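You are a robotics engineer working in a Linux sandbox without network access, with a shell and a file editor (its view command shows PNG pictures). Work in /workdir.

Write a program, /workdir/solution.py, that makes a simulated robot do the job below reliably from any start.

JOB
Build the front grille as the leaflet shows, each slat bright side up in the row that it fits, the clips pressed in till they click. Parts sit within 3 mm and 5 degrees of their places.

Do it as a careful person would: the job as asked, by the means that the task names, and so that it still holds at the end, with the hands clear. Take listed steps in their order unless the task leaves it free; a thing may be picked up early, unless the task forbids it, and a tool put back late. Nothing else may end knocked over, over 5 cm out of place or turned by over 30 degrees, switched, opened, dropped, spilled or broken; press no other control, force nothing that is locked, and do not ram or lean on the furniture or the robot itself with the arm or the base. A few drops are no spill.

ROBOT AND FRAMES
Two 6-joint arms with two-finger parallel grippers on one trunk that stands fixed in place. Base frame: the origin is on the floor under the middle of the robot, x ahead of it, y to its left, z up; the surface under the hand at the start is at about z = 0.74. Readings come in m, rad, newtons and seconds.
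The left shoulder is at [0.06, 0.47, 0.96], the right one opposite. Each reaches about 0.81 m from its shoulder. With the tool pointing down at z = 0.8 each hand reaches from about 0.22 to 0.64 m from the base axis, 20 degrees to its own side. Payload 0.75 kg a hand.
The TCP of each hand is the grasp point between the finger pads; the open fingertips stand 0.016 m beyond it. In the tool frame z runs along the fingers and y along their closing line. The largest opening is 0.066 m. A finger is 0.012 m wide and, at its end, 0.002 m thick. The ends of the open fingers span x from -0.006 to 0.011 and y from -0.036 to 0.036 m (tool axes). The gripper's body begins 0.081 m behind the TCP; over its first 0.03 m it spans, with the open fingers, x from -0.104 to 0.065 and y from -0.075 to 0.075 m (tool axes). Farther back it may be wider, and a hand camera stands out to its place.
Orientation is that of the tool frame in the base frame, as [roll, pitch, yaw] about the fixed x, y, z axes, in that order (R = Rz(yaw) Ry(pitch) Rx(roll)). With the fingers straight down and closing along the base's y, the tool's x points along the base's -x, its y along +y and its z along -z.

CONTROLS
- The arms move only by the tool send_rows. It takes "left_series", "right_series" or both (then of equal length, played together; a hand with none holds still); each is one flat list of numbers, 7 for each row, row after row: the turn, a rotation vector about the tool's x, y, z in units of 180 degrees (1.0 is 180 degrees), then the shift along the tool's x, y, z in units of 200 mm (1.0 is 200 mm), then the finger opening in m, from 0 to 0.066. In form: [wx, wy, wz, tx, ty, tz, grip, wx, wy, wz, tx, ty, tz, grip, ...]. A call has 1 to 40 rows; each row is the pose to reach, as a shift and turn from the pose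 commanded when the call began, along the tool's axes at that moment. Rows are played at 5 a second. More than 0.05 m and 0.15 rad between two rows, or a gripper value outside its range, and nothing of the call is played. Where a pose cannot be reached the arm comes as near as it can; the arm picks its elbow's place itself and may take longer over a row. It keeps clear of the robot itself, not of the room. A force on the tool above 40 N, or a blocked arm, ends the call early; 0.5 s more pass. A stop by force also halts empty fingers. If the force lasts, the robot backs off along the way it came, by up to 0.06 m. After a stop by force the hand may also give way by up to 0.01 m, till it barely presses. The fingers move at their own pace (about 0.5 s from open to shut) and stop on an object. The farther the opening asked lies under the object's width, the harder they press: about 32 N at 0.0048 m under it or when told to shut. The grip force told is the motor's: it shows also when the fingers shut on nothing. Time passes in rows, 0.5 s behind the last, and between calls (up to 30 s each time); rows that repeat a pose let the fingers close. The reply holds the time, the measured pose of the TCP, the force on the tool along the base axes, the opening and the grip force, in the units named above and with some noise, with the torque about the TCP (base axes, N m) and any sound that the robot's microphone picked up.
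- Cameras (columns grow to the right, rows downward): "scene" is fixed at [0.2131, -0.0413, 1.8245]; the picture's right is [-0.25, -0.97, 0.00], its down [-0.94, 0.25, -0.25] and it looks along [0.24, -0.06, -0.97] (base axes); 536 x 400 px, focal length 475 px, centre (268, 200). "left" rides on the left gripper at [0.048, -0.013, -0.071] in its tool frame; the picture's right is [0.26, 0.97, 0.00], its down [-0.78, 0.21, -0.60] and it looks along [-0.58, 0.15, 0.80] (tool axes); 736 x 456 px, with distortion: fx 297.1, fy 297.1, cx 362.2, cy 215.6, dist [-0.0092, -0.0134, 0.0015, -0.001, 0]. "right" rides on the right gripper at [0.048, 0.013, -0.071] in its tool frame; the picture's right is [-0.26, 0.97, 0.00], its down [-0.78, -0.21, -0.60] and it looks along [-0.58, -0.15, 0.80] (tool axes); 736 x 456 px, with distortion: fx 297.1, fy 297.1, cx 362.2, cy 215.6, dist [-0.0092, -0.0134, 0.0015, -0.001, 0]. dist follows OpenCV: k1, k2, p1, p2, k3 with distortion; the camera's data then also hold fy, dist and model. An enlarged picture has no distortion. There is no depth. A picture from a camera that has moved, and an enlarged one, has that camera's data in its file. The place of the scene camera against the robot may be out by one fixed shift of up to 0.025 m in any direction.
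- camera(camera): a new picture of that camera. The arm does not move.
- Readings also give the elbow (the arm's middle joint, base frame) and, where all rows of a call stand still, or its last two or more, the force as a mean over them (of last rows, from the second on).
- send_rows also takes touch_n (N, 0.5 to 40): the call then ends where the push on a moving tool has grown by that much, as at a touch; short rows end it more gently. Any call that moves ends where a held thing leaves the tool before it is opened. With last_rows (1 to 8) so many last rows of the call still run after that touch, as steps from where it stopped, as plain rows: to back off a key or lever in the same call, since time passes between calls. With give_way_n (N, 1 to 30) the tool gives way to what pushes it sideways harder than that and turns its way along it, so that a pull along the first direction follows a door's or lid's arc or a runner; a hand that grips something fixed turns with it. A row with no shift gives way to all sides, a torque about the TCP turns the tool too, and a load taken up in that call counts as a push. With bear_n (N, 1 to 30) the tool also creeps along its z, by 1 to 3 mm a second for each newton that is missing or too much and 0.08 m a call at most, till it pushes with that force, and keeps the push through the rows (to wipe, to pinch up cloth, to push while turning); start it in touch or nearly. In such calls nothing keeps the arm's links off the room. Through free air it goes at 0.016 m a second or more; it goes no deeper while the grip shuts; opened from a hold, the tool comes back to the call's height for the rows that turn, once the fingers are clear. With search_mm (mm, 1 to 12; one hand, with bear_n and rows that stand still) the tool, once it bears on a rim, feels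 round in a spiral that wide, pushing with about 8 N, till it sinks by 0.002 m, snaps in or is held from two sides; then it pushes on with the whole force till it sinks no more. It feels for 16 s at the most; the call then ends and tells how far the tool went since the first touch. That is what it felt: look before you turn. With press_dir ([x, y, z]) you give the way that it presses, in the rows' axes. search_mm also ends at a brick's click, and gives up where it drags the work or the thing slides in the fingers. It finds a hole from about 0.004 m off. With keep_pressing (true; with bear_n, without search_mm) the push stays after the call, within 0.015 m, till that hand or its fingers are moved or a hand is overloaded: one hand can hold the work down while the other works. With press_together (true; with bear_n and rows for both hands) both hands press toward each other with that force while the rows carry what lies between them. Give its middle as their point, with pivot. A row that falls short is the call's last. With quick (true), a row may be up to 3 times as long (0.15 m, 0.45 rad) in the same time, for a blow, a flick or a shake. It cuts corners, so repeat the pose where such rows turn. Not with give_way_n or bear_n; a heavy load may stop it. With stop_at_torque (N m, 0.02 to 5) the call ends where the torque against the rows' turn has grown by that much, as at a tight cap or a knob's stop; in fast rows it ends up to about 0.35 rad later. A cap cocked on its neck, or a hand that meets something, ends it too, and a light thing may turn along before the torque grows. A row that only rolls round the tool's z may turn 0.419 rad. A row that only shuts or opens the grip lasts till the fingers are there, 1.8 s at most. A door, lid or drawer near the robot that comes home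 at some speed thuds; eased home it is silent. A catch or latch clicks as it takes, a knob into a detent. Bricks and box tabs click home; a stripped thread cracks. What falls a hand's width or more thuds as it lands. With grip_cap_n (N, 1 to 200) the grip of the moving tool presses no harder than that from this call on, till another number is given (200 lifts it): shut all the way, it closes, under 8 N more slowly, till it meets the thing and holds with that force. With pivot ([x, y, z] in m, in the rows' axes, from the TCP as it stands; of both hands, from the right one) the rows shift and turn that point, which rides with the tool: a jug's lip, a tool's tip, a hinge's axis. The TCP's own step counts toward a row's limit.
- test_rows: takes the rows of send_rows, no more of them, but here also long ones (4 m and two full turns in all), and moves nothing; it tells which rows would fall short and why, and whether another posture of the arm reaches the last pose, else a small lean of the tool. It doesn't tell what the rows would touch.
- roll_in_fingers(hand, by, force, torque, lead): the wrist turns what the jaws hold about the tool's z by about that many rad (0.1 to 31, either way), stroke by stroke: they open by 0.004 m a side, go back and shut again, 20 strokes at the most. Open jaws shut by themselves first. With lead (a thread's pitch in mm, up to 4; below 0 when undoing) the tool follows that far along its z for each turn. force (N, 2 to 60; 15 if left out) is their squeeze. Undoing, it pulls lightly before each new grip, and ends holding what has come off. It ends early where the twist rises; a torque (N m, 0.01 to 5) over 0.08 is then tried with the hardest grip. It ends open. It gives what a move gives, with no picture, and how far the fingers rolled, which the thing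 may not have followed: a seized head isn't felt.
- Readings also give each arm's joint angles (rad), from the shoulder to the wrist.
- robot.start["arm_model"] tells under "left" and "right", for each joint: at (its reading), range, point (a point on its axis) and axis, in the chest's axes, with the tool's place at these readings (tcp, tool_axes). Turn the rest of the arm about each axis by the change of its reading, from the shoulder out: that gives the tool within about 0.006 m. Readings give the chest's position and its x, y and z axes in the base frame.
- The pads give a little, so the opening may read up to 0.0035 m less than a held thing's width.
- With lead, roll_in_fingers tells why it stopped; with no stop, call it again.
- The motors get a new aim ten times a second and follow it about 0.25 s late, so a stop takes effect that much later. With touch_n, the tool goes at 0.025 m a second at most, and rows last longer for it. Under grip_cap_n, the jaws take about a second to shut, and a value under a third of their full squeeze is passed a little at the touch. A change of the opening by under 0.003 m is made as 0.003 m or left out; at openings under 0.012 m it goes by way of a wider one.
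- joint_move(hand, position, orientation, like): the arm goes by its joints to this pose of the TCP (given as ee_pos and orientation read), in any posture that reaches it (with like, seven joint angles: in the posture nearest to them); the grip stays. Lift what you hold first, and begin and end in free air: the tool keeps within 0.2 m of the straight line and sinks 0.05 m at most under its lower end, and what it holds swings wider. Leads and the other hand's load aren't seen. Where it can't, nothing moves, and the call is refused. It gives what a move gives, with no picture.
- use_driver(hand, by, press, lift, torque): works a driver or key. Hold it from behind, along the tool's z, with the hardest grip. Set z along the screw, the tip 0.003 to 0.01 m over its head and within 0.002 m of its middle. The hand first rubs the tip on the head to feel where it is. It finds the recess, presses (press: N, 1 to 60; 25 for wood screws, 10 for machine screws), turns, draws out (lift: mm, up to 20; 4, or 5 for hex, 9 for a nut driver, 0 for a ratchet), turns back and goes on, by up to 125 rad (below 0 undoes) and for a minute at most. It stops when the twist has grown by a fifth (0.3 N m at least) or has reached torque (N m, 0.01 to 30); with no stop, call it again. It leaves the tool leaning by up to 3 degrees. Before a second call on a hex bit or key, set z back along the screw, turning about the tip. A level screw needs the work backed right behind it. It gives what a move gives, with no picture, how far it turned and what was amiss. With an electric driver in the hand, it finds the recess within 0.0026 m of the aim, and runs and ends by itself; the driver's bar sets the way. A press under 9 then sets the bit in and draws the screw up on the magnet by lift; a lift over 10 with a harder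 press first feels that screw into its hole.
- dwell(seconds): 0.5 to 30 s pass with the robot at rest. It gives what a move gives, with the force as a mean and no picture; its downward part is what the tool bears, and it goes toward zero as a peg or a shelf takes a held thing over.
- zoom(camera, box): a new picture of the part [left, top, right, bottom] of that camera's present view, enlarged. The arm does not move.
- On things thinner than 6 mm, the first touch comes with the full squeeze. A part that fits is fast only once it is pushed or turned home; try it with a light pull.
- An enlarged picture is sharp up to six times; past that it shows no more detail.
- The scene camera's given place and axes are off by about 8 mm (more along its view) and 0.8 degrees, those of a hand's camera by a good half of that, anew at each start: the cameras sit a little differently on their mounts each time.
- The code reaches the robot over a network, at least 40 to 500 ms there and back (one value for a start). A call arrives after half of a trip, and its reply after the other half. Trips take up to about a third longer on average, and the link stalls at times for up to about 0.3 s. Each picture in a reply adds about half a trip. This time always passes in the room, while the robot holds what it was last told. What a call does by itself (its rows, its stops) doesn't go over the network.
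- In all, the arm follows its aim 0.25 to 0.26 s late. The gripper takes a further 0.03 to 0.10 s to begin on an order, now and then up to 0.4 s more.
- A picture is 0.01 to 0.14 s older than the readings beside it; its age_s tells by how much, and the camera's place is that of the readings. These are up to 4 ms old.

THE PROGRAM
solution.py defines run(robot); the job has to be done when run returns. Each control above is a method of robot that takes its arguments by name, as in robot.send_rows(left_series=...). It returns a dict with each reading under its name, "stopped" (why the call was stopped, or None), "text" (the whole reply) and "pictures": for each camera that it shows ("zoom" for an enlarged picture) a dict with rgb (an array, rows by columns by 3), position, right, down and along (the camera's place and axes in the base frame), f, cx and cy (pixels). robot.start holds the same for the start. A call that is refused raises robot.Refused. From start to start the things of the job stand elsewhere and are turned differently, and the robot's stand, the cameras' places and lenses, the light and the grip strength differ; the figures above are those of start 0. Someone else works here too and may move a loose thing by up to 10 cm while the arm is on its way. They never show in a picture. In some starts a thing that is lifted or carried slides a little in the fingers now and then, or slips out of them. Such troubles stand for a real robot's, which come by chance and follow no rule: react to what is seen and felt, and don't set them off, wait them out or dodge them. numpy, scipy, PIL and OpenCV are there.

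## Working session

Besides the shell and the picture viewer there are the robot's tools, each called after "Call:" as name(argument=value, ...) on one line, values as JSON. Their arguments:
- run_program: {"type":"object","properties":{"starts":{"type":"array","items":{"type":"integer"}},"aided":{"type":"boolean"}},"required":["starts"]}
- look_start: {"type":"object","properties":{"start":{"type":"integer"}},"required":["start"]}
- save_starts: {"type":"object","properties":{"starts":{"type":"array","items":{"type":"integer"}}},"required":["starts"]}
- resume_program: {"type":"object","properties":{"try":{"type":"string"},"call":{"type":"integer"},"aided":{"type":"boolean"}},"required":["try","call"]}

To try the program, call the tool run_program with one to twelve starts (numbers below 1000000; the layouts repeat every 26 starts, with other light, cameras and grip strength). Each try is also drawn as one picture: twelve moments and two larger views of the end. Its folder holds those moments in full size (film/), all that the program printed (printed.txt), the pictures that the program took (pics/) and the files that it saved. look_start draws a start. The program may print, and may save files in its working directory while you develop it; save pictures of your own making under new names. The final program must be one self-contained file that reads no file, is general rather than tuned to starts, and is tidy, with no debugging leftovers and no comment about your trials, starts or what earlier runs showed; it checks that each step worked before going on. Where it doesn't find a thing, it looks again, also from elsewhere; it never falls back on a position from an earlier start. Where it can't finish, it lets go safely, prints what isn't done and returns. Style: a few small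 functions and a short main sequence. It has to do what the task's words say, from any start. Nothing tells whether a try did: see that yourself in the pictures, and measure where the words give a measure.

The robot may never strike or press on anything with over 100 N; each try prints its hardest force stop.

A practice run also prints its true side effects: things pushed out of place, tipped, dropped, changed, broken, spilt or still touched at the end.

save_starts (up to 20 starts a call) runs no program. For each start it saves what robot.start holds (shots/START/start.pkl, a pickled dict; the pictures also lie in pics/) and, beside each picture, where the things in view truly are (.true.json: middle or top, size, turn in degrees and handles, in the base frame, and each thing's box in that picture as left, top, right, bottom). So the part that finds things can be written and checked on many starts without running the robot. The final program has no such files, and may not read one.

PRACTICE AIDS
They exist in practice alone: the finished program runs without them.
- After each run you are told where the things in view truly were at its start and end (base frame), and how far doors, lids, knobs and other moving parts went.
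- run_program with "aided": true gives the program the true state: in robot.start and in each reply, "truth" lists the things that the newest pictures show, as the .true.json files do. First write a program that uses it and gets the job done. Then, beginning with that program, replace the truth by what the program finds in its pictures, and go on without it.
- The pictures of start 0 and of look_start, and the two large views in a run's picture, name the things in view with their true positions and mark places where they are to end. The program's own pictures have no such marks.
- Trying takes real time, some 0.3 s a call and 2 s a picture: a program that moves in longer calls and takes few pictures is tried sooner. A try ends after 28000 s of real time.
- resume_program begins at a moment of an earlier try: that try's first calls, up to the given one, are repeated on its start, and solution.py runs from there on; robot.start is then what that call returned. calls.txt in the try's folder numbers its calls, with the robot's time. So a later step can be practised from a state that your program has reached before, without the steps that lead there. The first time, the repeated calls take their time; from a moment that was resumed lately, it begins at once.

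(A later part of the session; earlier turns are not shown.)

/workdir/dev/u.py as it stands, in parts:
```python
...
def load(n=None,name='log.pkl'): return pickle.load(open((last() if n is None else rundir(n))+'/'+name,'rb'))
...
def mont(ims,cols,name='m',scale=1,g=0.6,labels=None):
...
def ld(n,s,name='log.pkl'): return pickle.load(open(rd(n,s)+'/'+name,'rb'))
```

```bash
cd /workdir; cat src/c_arm.py src/d_calibrate.py
```

```text
# ---------------------------------------------------------------- arms

UPPER_ARM, FOREARM, HAND = np.array([0.05955, 0, 0.3]), 0.3, 0.199744
LOW = np.array([-2.0, -1.7, 0.5, -2.9, 0.25, -2.95])
HIGH = np.array([2.0, 1.2, 2.3, 2.9, 1.9, 2.95])
DOWN = turned(Y, 180)
OPEN = 0.066
FINGER = np.array([[15.7, -1.5, 8.3, 2.2], [-10, -10.7, 13.5, 13.3],
                   [-30, -18, 22, 24], [-81, -30, 36, 42]]) / 1000


def finger_solids(width):
    """Each finger as convex pieces between its cross-sections (z, x from, x to, thickness)."""
    rings = [[[x, width / 2 + y, z] for x in (near, far) for y in (0, thick)] for z, near, far, thick in FINGER]
    return [np.array(a + b) * [1, side, 1] for a, b in zip(rings, rings[1:]) for side in (1, -1)]


def forward(shoulder, q):
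    T = pose(shoulder, q[0] * Z) @ pose(turn=q[1] * Y) @ pose(UPPER_ARM, (q[2] - np.pi / 2) * Y)
    T = T @ pose(FOREARM * X, q[3] * X) @ pose(turn=q[4] * Y) @ pose(turn=q[5] * X)
    return T @ pose(HAND * X, np.pi / 2 * Y)


def inverse(shoulder, T):
    """Joint angles with the elbow up and the wrist bent down; None if out of reach."""
    x, y, z = T[:3, 3] - HAND * T[:3, 2] - shoulder
    upper, span, kink = norm(UPPER_ARM), norm([x, y, z]), np.arctan2(UPPER_ARM[0], UPPER_ARM[2])
    if not 0.1 < span < upper + FOREARM - 1e-5:
        return None
    lift = np.arccos((upper ** 2 + span ** 2 - FOREARM ** 2) / (2 * upper * span))
    bend = np.arccos((upper ** 2 + FOREARM ** 2 - span ** 2) / (2 * upper * FOREARM))
    q = [np.arctan2(y, x), np.arctan2(np.hypot(x, y), z) - lift - kink, np.pi - bend + kink]
    M = pose(turn=(np.pi / 2 - q[1] - q[2]) * Y) @ pose(turn=-q[0] * Z) @ T
    wrist = [np.arctan2(M[1, 2], -M[2, 2]), np.arccos(M[0, 2]), np.arctan2(M[0, 1], -M[0, 0])]
    return np.array(q + wrist)


class Arm:
    """One arm. Poses are true ones; joint angles are those that the motors read."""

    def __init__(self, robot, side):
        self.robot, self.side = robot, side
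        self.shoulder = np.array([0.06, 0.47 if side == "left" else -0.47, 0.96])
        self.base, self.offsets, self.tip = np.eye(4), np.zeros(6), np.eye(4)
        self.take(robot.start)
        self.given_mount = inv(self.read) @ camera_pose(robot.start["pictures"][side])
        self.mount = self.given_mount
        self.grip, self.load = OPEN, None
        self.way, self.error = np.zeros(6), np.zeros(6)
        self.aim = self.goal = None

    def take(self, reply):
        self.reply = reply
        turn = Rotation.from_euler("xyz", reply[self.side + "_orientation"]).as_rotvec()
        self.read = pose(reply[self.side + "_ee_pos"], turn)
        self.q = inverse(self.shoulder, self.read)
        self.width = reply[self.side + "_grip_width"]

    def tool(self, q=None):
        return self.base @ forward(self.shoulder, (self.q if q is None else q) + self.offsets) @ self.tip

    def solve(self, T):
        q = inverse(self.shoulder, inv(self.base) @ T @ inv(self.tip))
        if q is None:
            return None
        q = q - self.offsets
        return q if (q > LOW).all() and (q < HIGH).all() else None

    def command(self, q):
        """The pose to command so that sag and friction leave the joints at q."""
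        reach = norm((forward(self.shoulder, q)[:3, 3] - self.shoulder)[:2])
        sag = np.array([0, 0.038, 0.019, 0, 0.004, 0]) * reach
        friction = np.array([0.005, 0.026 * reach, 0.007, 0.002, 0.003, 0.004])
        return forward(self.shoulder, q - sag + friction * self.way - self.error)

    def jump(self, q):
        """Goes to q by the joints, which also makes the commanded pose known."""
        self.way, self.error = np.zeros(6), np.zeros(6)
        aim, mirror = self.command(q), -1 if self.side == "left" else 1
        self.take(self.robot.joint_move(
            hand=self.side, position=aim[:3, 3].tolist(),
            orientation=Rotation.from_matrix(aim[:3, :3]).as_euler("xyz").tolist(),
            like=(np.insert(q, 2, 0) * [mirror, 1, 1, 1, mirror, 1, mirror]).tolist()))
        self.aim, self.goal, self.lost = aim, q, False

    def send(self, aims, **options):
        """Plays commanded poses; tells whether all of them were played."""
        rows, last = [], self.aim
        for aim in aims:
            step = step_to(last, aim)
            count = int(max(norm(step[:3]) / 0.048, norm(step[3:]) / 0.145)) + 1
            rows += [stepped(last, step * (k + 1) / count) for k in range(count)]
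            last = aim
        for first in range(0, len(rows), 40):
            moves = [inv(self.aim) @ row for row in rows[first:first + 40]]
            series = [[*turn_of(move) / np.pi, *move[:3, 3] / 0.2, self.grip] for move in moves]
            self.take(self.robot.send_rows(**{self.side + "_series": np.ravel(series).tolist()},
                                           **options))
            self.aim = self.aim @ moves[-1]
            if self.reply["stopped"]:
                self.aim, self.goal, self.lost = self.command(self.q), self.q, True
                return False
        return True

    def follow(self, path, **options):
        aims = []
        for q in path:
            self.way = np.clip(self.way + (q - self.goal) / 0.002, -1, 1)
            self.goal = q
            aims.append(self.command(q))
        return self.send(aims + aims[-1:], **options)

    def swing(self, a, b, pace=0.04):
        """Rows of joint angles from a to b that start and end gently."""
        probes = [self.tool(a + (b - a) * t) for t in np.linspace(0, 1, 9)]
        steps = np.array([step_to(A, B) for A, B in zip(probes, probes[1:])])
        size = np.maximum(norm(steps[:, :3], axis=1), 0.3 * norm(steps[:, 3:], axis=1)).max()
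        count = int(8 * size / pace) + 1
        shares = np.cumsum([0.5] + [1] * (count - 1) + [0.5]) / count
        return [a + (b - a) * share for share in shares]

    def line(self, A, B, pace):
        """Rows of joint angles for a straight move; None if part of it is out of reach."""
        step = step_to(A, B)
        count = int(max(norm(step[:3]), 0.2 * norm(step[3:])) / pace) + 1
        path = [self.solve(stepped(A, step * (k + 1) / count)) for k in range(count)]
        return None if any(q is None for q in path) else path

    def slide(self, T, pace=0.006, **options):
        path = self.line(self.tool(self.goal), T, pace)
        if path is None:
            raise Trouble("a straight move is out of reach")
        return self.follow(path, **options)

    def settle(self, T, onward, tolerance=0.0007):
        """Comes to rest at T with each joint's friction taken up toward the pose onward."""
        q, beyond = self.solve(T), self.solve(onward)
        if q is None or beyond is None:
            raise Trouble("a pose is out of reach")
        run_up = np.sign(beyond - q) * [0.010, 0.016, 0.012, 0.012, 0.012, 0.016]
        for attempt in range(7):
            self.follow([q - run_up * share for share in (1, 1, 0.7, 0.4, 0.15, 0)])
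            miss = step_to(self.tool(), T)
            self.error += (self.q - q) * (1 if attempt == 0 else 0.5)
            if norm(miss[:2]) + 0.1 * abs(miss[5]) < tolerance * (1 + attempt / 6) and abs(miss[2]) < 2 * tolerance:
                break
        return attempt, miss

    def set_grip(self, width, **options):
        self.grip = width
        return self.send([self.aim] * 2, **options)

    def look(self, window=None):
        if window is None:
            picture = self.robot.camera(camera=self.side)["pictures"][self.side]
        else:
            picture = self.robot.zoom(camera=self.side, box=list(window))["pictures"]["zoom"]
        q = inverse(self.shoulder, camera_pose(picture) @ inv(self.given_mount))
        view = View(picture, self.tool(q) @ self.mount)
        view.q, view.width = q, self.width
        return view


# ---------------------------------------------------------------- calibration

AREA = np.array([[0.2, -0.8], [0.8, 0.8]])
FRAME_OUTLINE = np.array([[191.5, 99.5], [-191.5, 99.5], [-148, -99.5], [148, -99.5]]) / 1000
FRAME_HEIGHT, FLOOR = 0.029, 0.004
CELL = np.array([0.009715, 0.00865])
FIRST_CELL = -CELL / [2, 3]
GAZE = pose(turn=-0.26 * Y)


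def spot_frame(view):
    """The frame's rough pose: the dark trapezium."""
    top = view.sample(view.light, view.project(grid(*AREA, TABLE + FRAME_HEIGHT / 2, 0.004)))
    dark = np.nan_to_num(np.clip(2 - top / (0.35 * np.nanmedian(top)), 0, 1))
    return best_match(dark, 0.004, AREA[0], [FRAME_OUTLINE], range(0, 360, 3))


def nearest_cell(points):
    """The honeycomb's lattice vectors nearest to the given ones."""
    row = np.round(points[..., 1] / CELL[1])
    column = np.round(points[..., 0] / CELL[0] - row / 2) + row / 2
    return np.stack([column, row], axis=-1) * CELL


def find_cells(view, frame, threshold):
    """The middles of the honeycomb's cells in the frame's axes, as the view's pose has them."""
    pixel, half, corner = 0.0005, 12, np.array([-0.2, -0.12])
    patch = grid([-half * pixel] * 2, [(half + 0.5) * pixel] * 2, 0, pixel)[..., :2]
    sides = np.abs((patch - nearest_cell(patch)) @ circle(1, 6).T).max(axis=2)
    cell = cv2.GaussianBlur(np.float32(np.clip((sides - 0.0039) / pixel, 0, 1)), (0, 0), 1.2)
    floor = view.sample(np.log(view.light + 8), view.project(apply(frame, grid(corner, -corner, FLOOR, pixel))))
    score = cv2.matchTemplate(cv2.GaussianBlur(np.nan_to_num(floor), (0, 0), 0.7), cell, cv2.TM_CCOEFF_NORMED)
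    peaks = (score == cv2.dilate(score, np.ones((11, 11)))) & (score > threshold) & (score < 0.999)
    v, u = np.array(np.nonzero(peaks[1:-1, 1:-1])) + 1
    before, after = np.c_[score[v, u - 1], score[v - 1, u]], np.c_[score[v, u + 1], score[v + 1, u]]
    fine = 0.5 * (after - before) / (2 * score[v, u, None] - before - after + 1e-9)
    return corner + (np.c_[u, v] + fine + half) * pixel


def link_cells(cells):
    """The largest patch of neighbouring cells, and where each lies in an exact lattice."""
    steps = nearest_cell(circle(CELL[0], 6))
    gaps, neighbours = cKDTree(cells).query(cells[:, None] + steps)
    best, left = {}, set(range(len(cells)))
    while len(left) > len(best):
        queue = [left.pop()]
        patch = {queue[0]: np.zeros(2)}
        for i in queue:
            for step, gap, j in zip(steps, gaps[i], neighbours[i]):
                if gap < 0.0022 and j in left:
                    left.remove(j)
                    queue.append(j)
                    patch[j] = patch[i] + step
        best = max(best, patch, key=len)
    seen, exact = cells[list(best)], np.array(list(best.values()))
    return seen, exact + nearest_cell((seen - exact).mean(axis=0) - FIRST_CELL) + FIRST_CELL


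def aim_by_honeycomb(view, frame):
    """Corrects the view's pose, up to whole cells; tells whether that worked."""
    def on_floor(cells):
        return apply(frame, np.insert(cells, 2, FLOOR, axis=1))

    def misses(step):
        view.T = stepped(start, step)
        return (view.project(on_floor(exact)) - pixels).ravel()

    for threshold in (0.45, 0.65, 0.7):
        cells = find_cells(view, frame, threshold)
        if len(cells) < 50:
            return False
        seen, exact = link_cells(cells)
        start, pixels = view.T, view.project(on_floor(seen))
        step = least_squares(misses, np.zeros(6), loss="soft_l1", f_scale=0.3, x_scale=0.01).x
        miss = np.median(np.abs(misses(step)))
    return len(seen) >= 50 and miss < 0.15


def fit_arm(arm, views, level_weight):
    """Fits the joint offsets, the base and the camera's mount to the measured camera poses."""
    spread = np.r_[[0.1] * 6, 0.03, 0.03, 0.01, 0.02, 0.02, 0.04, [0.02] * 6]
    weights = np.r_[level_weight, level_weight, 1, 0.25, 0.25, 0.25] / 0.0002

    def misses(x):
        offsets, base, step = (x * spread).reshape(3, 6)
        arm.offsets, arm.mount = offsets, stepped(arm.given_mount, step)
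        arm.base = stepped(pose(arm.shoulder), base) @ pose(-arm.shoulder)
        return np.array([step_to(arm.tool(view.q) @ arm.mount, view.T) * weights for view in views])

    x = least_squares(lambda x: np.r_[misses(x).ravel(), x], np.zeros(18), loss="soft_l1", f_scale=2).x
    return np.abs(misses(x)).max(axis=1)


def finger_edges(view, _):
    """The straight edges of both fingertips that the hand's camera sees against the table."""
    corners = np.array([[7.5, 0, 15.7], [-1.5, 0, 15.7], [-17.8, 4.5, -30], [13.5, 13.25, -10], [8.3, 2.1, 15.7]])
    a = corners / 1000 + (view.width / 2 - 0.0001) * Y
    b = a * [1, -1, 1]
    return [*a[[1, 2, 4]], *b[[0, 1, 3]]], [*a[[0, 1, 3]], *b[[1, 2, 4]]]


def viewpoints(arm, frame, count, rng):
    """Well spread arm postures from which the hand's camera sees the honeycomb."""
    postures = []
    for _ in range(1500):
        tilt, spin = rng.uniform(-0.65, 0.65, 2), rng.uniform(-np.pi, np.pi)
        middle = apply(frame, [rng.uniform(-0.05, 0.05), 0, 0])
        gaze = pose(middle, [*tilt, 0]) @ pose(rng.uniform(0.2, 0.28) * Z, spin * Z) @ DOWN
        T = gaze @ inv(GAZE) @ pose(-arm.mount[:3, 3])
        q = arm.solve(T)
        if q is not None and norm(tilt) < 0.65 and abs(q[5]) < 2.4 and 0.29 < T[0, 3] < 0.55 and T[2, 3] > TABLE + 0.11:
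            postures.append(q)
    if len(postures) < count:
        raise Trouble(f"the {arm.side} hand cannot look at the frame")
    postures = np.array(postures)
    scaled = postures / postures.std(axis=0)
    chosen = [0]
    while len(chosen) < count:
        chosen.append(cKDTree(scaled[chosen]).query(scaled)[0].argmax())
    return sorted(postures[chosen], key=lambda q: q[5])


def count_cells(arm, views, frame):
    """Shifts the views by whole cells till they agree with each other and with the frame's outline."""
    def contrast(shift):
        T, total = pose(frame[:3, :2] @ shift) @ frame, 0
        for view, (points, ways) in zip(views, outlines):
            rise = find_edges(view, view.light, apply(T, points), ways @ T[:3, :3].T, 1)[2]
            total += np.clip(rise - 15, 0, 25).sum()
        return total

    misses = [step_to(view.T, arm.tool(view.q) @ arm.mount)[:3] @ frame[:3, :2] for view in views]
    for view, miss in zip(views, misses):
        view.T = pose(frame[:3, :2] @ nearest_cell(miss - misses[0] + nearest_cell(misses[0]))) @ view.T
    outlines = [along(*frame_edges(view, frame), 0.01) for view in views]
    shifts = np.unique(nearest_cell(grid([-0.06] * 2, [0.06] * 2, 0, 0.004)).reshape(-1, 2), axis=0)
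    shift = max(shifts, key=contrast)
    for view in views:
        view.T = pose(-frame[:3, :2] @ shift) @ view.T


def calibrate(arm, frame, rng):
    """Makes the arm's true pose known against the frame."""
    views = []
    for q in viewpoints(arm, frame, 11, rng):
        arm.follow(arm.swing(arm.goal, q) + [q])
        view = arm.look()
        if aim_by_honeycomb(view, frame):
            views.append(view)
    fit_arm(arm, views, 0)
    for view in views:
        view.hide(view.T @ inv(arm.mount), finger_solids(view.width))
    count_cells(arm, views, frame)
    e1 = fit_arm(arm, views, 1)
    spot = pose([0.42, 1.3 * arm.shoulder[1], TABLE + 0.14]) @ DOWN
    arm.follow(arm.swing(arm.goal, arm.solve(spot)))
    tips = []
    for width in (0.04, OPEN):
        arm.set_grip(width)
        tips.append(arm.look((184, 90, 552, 318)))
        tips[-1].T = arm.mount
    fingers, share2 = fit_outline(np.eye(4), tips, finger_edges, lambda v: v.light,
                                  [0.001] * 3 + [0.004, 0.004, 0.05], (20, 8, 3, 3), 0.001)
    arm.tip, arm.mount = fingers, inv(fingers) @ arm.mount
    print(arm.side, len(views), 'fingers %.2f' % share2, e1.max().round(1), (step_to(np.eye(4), fingers) * 1000).round(1))
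    return views + tips


def frame_edges(view, T):
    return silhouette(view, T, [prism(FRAME_OUTLINE, 0, FRAME_HEIGHT)])
```

```bash
cd /workdir; cat src/x_dev.py src/x_scene.py src/x_survey.py dev/lib.py dev/u.py
```

```text
import pickle
np.set_printoptions(precision=4, suppress=True, linewidth=200)
class Tap:
    def __init__(s, robot): s.robot, s.start, s.log = robot, robot.start, []; s.Refused = robot.Refused; s.truth = robot.start.get('truth')
    def __getattr__(s, name):
        def call(**kw):
            r = getattr(s.robot, name)(**kw)
            s.log.append((name, kw, {k: v for k, v in r.items() if k != 'pictures'})); s.pictures = r.get('pictures')
            if r.get('stopped'): print('STOP', len(s.log), name, r['stopped'])
            if r.get('truth'): s.truth = r['truth']
            return r
        return call
def tool(p, yaw=0, lean=0, leandir=0):
    a = np.radians(leandir)
    return pose(p, np.radians(lean) * np.array([np.sin(a), -np.cos(a), 0])) @ turned(Z, yaw) @ DOWN
def park(arm):
    s = np.sign(arm.shoulder[1]); return np.array([s * 1.07, -0.1, 1.6, 0, 1.5, 0])
def slim(v):
    d = dict(v.__dict__); d.pop('rgb'); d.pop('light'); return d
def run(robot):
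    robot = Tap(robot); out = {}
    arms = [Arm(robot, s) for s in ('left', 'right')]
    for a in arms: a.jump(park(a))
    p = robot.camera(camera='scene')['pictures']['scene']; scene = View(p, camera_pose(p)); out['truth'] = robot.truth; out['scene'] = p
    H, W = p['rgb'].shape[:2]
    out['tiles'] = [robot.zoom(camera='scene', box=[i * W // 2, j * H // 2, (i + 1) * W // 2, (j + 1) * H // 2])['pictures']['zoom'] for j in (0, 1) for i in (0, 1)]
    score, frame = spot_frame(scene)
    c = scene.project(frame[:3, 3]); w = scene.f * 0.2 / norm(scene.T[:3, 3] - frame[:3, 3])
    out['framezoom'] = robot.zoom(camera='scene', box=[int(v) for v in (c[0] - w, c[1] - w * H / W, c[0] + w, c[1] + w * H / W)])['pictures']['zoom']
    pickle.dump(out, open('out.pkl', 'wb'))
def run(robot):
    robot = Tap(robot); rng = np.random.default_rng(0); out = {}
    arms = [Arm(robot, s) for s in ('left', 'right')]
    try:
        for a in arms: a.jump(park(a))
        p = robot.camera(camera='scene')['pictures']['scene']; scene = View(p, camera_pose(p)); out['truth'] = robot.truth; out['scene'] = p
        H, W = p['rgb'].shape[:2]
        out['tiles'] = [robot.zoom(camera='scene', box=[i * W // 2, j * H // 2, (i + 1) * W // 2, (j + 1) * H // 2])['pictures']['zoom'] for j in (0, 1) for i in (0, 1)]
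        score, frame = spot_frame(scene); out['frame'] = frame
        print('frame', round(score, 2), frame[:2, 3], np.degrees(turn_of(frame)[2]))
        c = scene.project(frame[:3, 3]); w = scene.f * 0.2 / norm(scene.T[:3, 3] - frame[:3, 3])
        out['framezoom'] = robot.zoom(camera='scene', box=[int(v) for v in (c[0] - w, c[1] - w * H / W, c[0] + w, c[1] + w * H / W)])['pictures']['zoom']
        for a in arms:
            calibrate(a, frame, rng)
            out[a.side] = dict(base=a.base, offsets=a.offsets, mount=a.mount, given=a.given_mount)
            views = []
            for t in out['truth']:
                if not ('slat' in t['name'] and a.side == 'left' and 'rest' not in t['name'] and ('short ' in t['name'] or 'medium' in t['name']) or 'surround' in t['name'] and a.side == 'right' or 'clip' in t['name'] and (t['centre'][1] > -0.05) == (a.side == 'left') and 'stand' not in t['name'] and t['tilt']): continue
                c = apply(a.base, t['centre']); away = np.degrees(np.arctan2(*(c - a.shoulder)[1::-1]))
                for lean in range(0, 50, 5):
                    T = tool(c, away, lean, away) @ pose([-0.02, 0, -0.07] if 'clip' in t['name'] else [0, 0, -0.16]); q = a.solve(T)
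                    if q is not None: break
                if q is None: continue
                a.follow(a.swing(a.goal, q) + [q]); v = a.look()
                views.append((t, robot.pictures[a.side], slim(v)))
            out[a.side]['views'] = views
            T = tool([0.45, a.shoulder[1] * 0.3, 0.9], 20, 10, 0); a.follow(a.swing(a.goal, a.solve(T)))
            for k in range(2):
                n, miss = a.settle(T, raised(T, -0.02)); a.slide(raised(T, -0.02), 0.005)
                print('settle', n, (miss * 1000).round(1), 'down', (step_to(a.tool(), raised(T, -0.02)) * 1000).round(1), (a.error * 1000).round(0))
            a.follow(a.swing(a.goal, park(a)))
    finally:
        out['log'] = robot.log
        pickle.dump(out, open('out.pkl', 'wb'))
import glob,json,pickle,time,sys,os
for f in sorted(glob.glob('/workdir/src/[a-w]_*.py')): exec(compile(open(f).read(),f,'exec'))
exec(open('/workdir/src/x_dev.py').read())
from u import mont,gam,rd
def pic(f):
    p=json.load(open(f)); p['rgb']=cv2.imread(f[:-4]+'png')[...,::-1].copy()
    for k in ('position','right','down','along','dist'):
        if k in p: p[k]=np.array(p[k],float)
    return p
def pics(n,s,kind='*'): return [pic(f) for f in sorted(glob.glob(rd(n,s)+f'/pics/*_{kind}.json')) if 'true' not in f]
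class Fake:
    def __init__(s,start): s.start=pickle.load(open(f'/workdir/shots/{start%26}/start.pkl','rb')); s.queue=[]
    def camera(s,camera): return {'pictures':{camera:s.queue.pop(0)}}
    def zoom(s,camera,box): return {'pictures':{'zoom':s.queue.pop(0)}}
def asview(arm,p): arm.robot.queue=[p]; return arm.look()
def draw(view,T,outline,im=None,col=(0,255,0),spacing=0.004):
    im=gam(np.nan_to_num(view.rgb)).copy() if im is None else im
    P,_=along(*outline(view,T),spacing)
    for u in view.project(apply(T,P)):
        if abs(u).max()<5000: cv2.circle(im,(int(round(u[0])),int(round(u[1]))),1,col,-1)
    return im
import pickle,glob,cv2,numpy as np,sys
np.set_printoptions(precision=4,suppress=True,linewidth=200)
def last(n=1): return sorted(glob.glob('/workdir/runs/*'),key=lambda s:int(s.split('/')[-1].split('_')[0]))[-n]
def rundir(n): return glob.glob('/workdir/runs/%03d_*'%n)[0]
def load(n=None,name='log.pkl'): return pickle.load(open((last() if n is None else rundir(n))+'/'+name,'rb'))
def gam(i,g=0.6): return (255*(i/255.)**g).astype('uint8')
def mont(ims,cols,name='m',scale=1,g=0.6,labels=None):
    H=max(i.shape[0] for i in ims); W=max(i.shape[1] for i in ims)
    rows=(len(ims)+cols-1)//cols; out=np.zeros((rows*H,cols*W,3),'uint8')
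    for k,i in enumerate(ims):
        if i.ndim==2: i=np.dstack([i]*3)
        i=np.ascontiguousarray(gam(np.clip(i,0,255),g)[:,:,::-1])
        cv2.putText(i,str(k if labels is None else labels[k]),(4,16),0,0.55/min(1,scale)**.5,(0,255,0),1)
        out[k//cols*H:k//cols*H+i.shape[0],k%cols*W:k%cols*W+i.shape[1]]=i
    if scale!=1: out=cv2.resize(out,None,fx=scale,fy=scale,interpolation=cv2.INTER_AREA if scale<1 else cv2.INTER_CUBIC)
    cv2.imwrite(f'/workdir/tmp/{name}.png',out)
def rd(n,s): return '/workdir/runs/%03d_start%d'%(n,s)
def ld(n,s,name='log.pkl'): return pickle.load(open(rd(n,s)+'/'+name,'rb'))
```

```bash
cd /workdir/dev; cat > s0.py <<'E'
from lib import *
def stitched(o):
    t=o['tiles']; p=dict(t[0]); p['rgb']=np.vstack([np.hstack([t[0]['rgb'],t[1]['rgb']]),np.hstack([t[2]['rgb'],t[3]['rgb']])]); return p
if __name__=='__main__':
    ims=[]
    for s in (0,7):
        o=ld(15,s,'out.pkl'); p=stitched(o); print(p['f'],p['cx'],p['cy']); ims.append(p['rgb'][60:640])
    mont(ims,1,'m',g=0.8)
E
python3 s0.py; python3 - <<'E'
import json
for t in json.load(open('/workdir/shots/7/pics/000_scene.true.json')): print(t)
E
```

```text
time_s
thingsTraceback (most recent call last):
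  File "/workdir/dev/s0.py", line 7, in <module>
    o=ld(15,s,'out.pkl'); p=stitched(o); print(p['f'],p['cx'],p['cy']); ims.append(p['rgb'][60:640])
      ^^
NameError: name 'ld' is not defined. Did you mean: 'rd'?
```

```bash
cd /workdir/dev; sed -i 's/from u import mont,gam,rd/from u import mont,gam,rd,ld/' lib.py; python3 s0.py; python3 - <<'E'
import json
for t in json.load(open('/workdir/shots/7/pics/000_scene.true.json'))['things']: print(t)
E
```

```text
949.9 536.0 400.0
818.3 536.0 400.0
{'name': 'grille frame', 'centre': [0.445, -0.113, 0.755], 'size': [0.383, 0.199, 0.029], 'yaw': -91.0, 'tilt': 0, 'foot_top_z': [0.74, 0.769], 'box': [232, 129, 364, 245]}
{'name': 'shortest grille slat', 'centre': [0.491, 0.236, 0.76], 'size': [0.282, 0.01, 0.016], 'yaw': 11.0, 'tilt': 0, 'foot_top_z': [0.752, 0.768], 'box': [160, 209, 226, 274]}
{'name': 'short grille slat', 'centre': [0.449, 0.445, 0.755], 'size': [0.294, 0.01, 0.016], 'yaw': -31.0, 'tilt': 4, 'foot_top_z': [0.74, 0.769], 'box': [136, 247, 142, 358]}
{'name': 'medium grille slat', 'centre': [0.499, 0.197, 0.76], 'size': [0.306, 0.01, 0.016], 'yaw': 11.0, 'tilt': 0, 'foot_top_z': [0.752, 0.768], 'box': [167, 197, 227, 254]}
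{'name': 'long grille slat', 'centre': [0.483, 0.275, 0.76], 'size': [0.318, 0.01, 0.016], 'yaw': 11.0, 'tilt': 0, 'foot_top_z': [0.752, 0.768], 'box': [145, 215, 218, 288]}
{'name': 'longest grille slat', 'centre': [0.475, 0.315, 0.76], 'size': [0.33, 0.01, 0.016], 'yaw': 11.0, 'tilt': 0, 'foot_top_z': [0.752, 0.768], 'box': [134, 224, 214, 305]}
{'name': 'grille surround', 'centre': [0.593, -0.46, 0.747], 'size': [0.372, 0.19, 0.015], 'yaw': -170.0, 'tilt': 0, 'foot_top_z': [0.74, 0.755], 'box': [309, 44, 425, 122]}
{'name': 'push clip', 'centre': [0.618, 0.06, 0.747], 'size': [0.018, 0.018, 0.038], 'yaw': -29.0, 'tilt': 77, 'foot_top_z': [0.734, 0.76], 'box': [220, 172, 226, 184]}
{'name': 'push clip', 'centre': [0.631, -0.098, 0.766], 'size': [0.018, 0.018, 0.038], 'yaw': -75.0, 'tilt': 0, 'foot_top_z': [0.747, 0.784], 'box': [260, 138, 266, 145]}
{'name': 'push clip', 'centre': [0.645, -0.152, 0.766], 'size': [0.018, 0.018, 0.038], 'yaw': -75.0, 'tilt': 0, 'foot_top_z': [0.747, 0.784], 'box': [272, 126, 278, 132]}
{'name': 'push clip', 'centre': [0.659, -0.205, 0.766], 'size': [0.018, 0.018, 0.038], 'yaw': -75.0, 'tilt': 0, 'foot_top_z': [0.747, 0.784], 'box': [283, 114, 289, 120]}
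{'name': 'slat rest', 'centre': [0.483, 0.275, 0.746], 'size': [0.184, 0.19, 0.012], 'yaw': 11.0, 'tilt': 0, 'foot_top_z': [0.74, 0.752], 'box': [142, 210, 229, 303]}
{'name': 'clip stand', 'centre': [0.638, -0.125, 0.757], 'size': [0.206, 0.048, 0.034], 'yaw': -75.0, 'tilt': 0, 'foot_top_z': [0.74, 0.774], 'box': [242, 114, 295, 169]}
```

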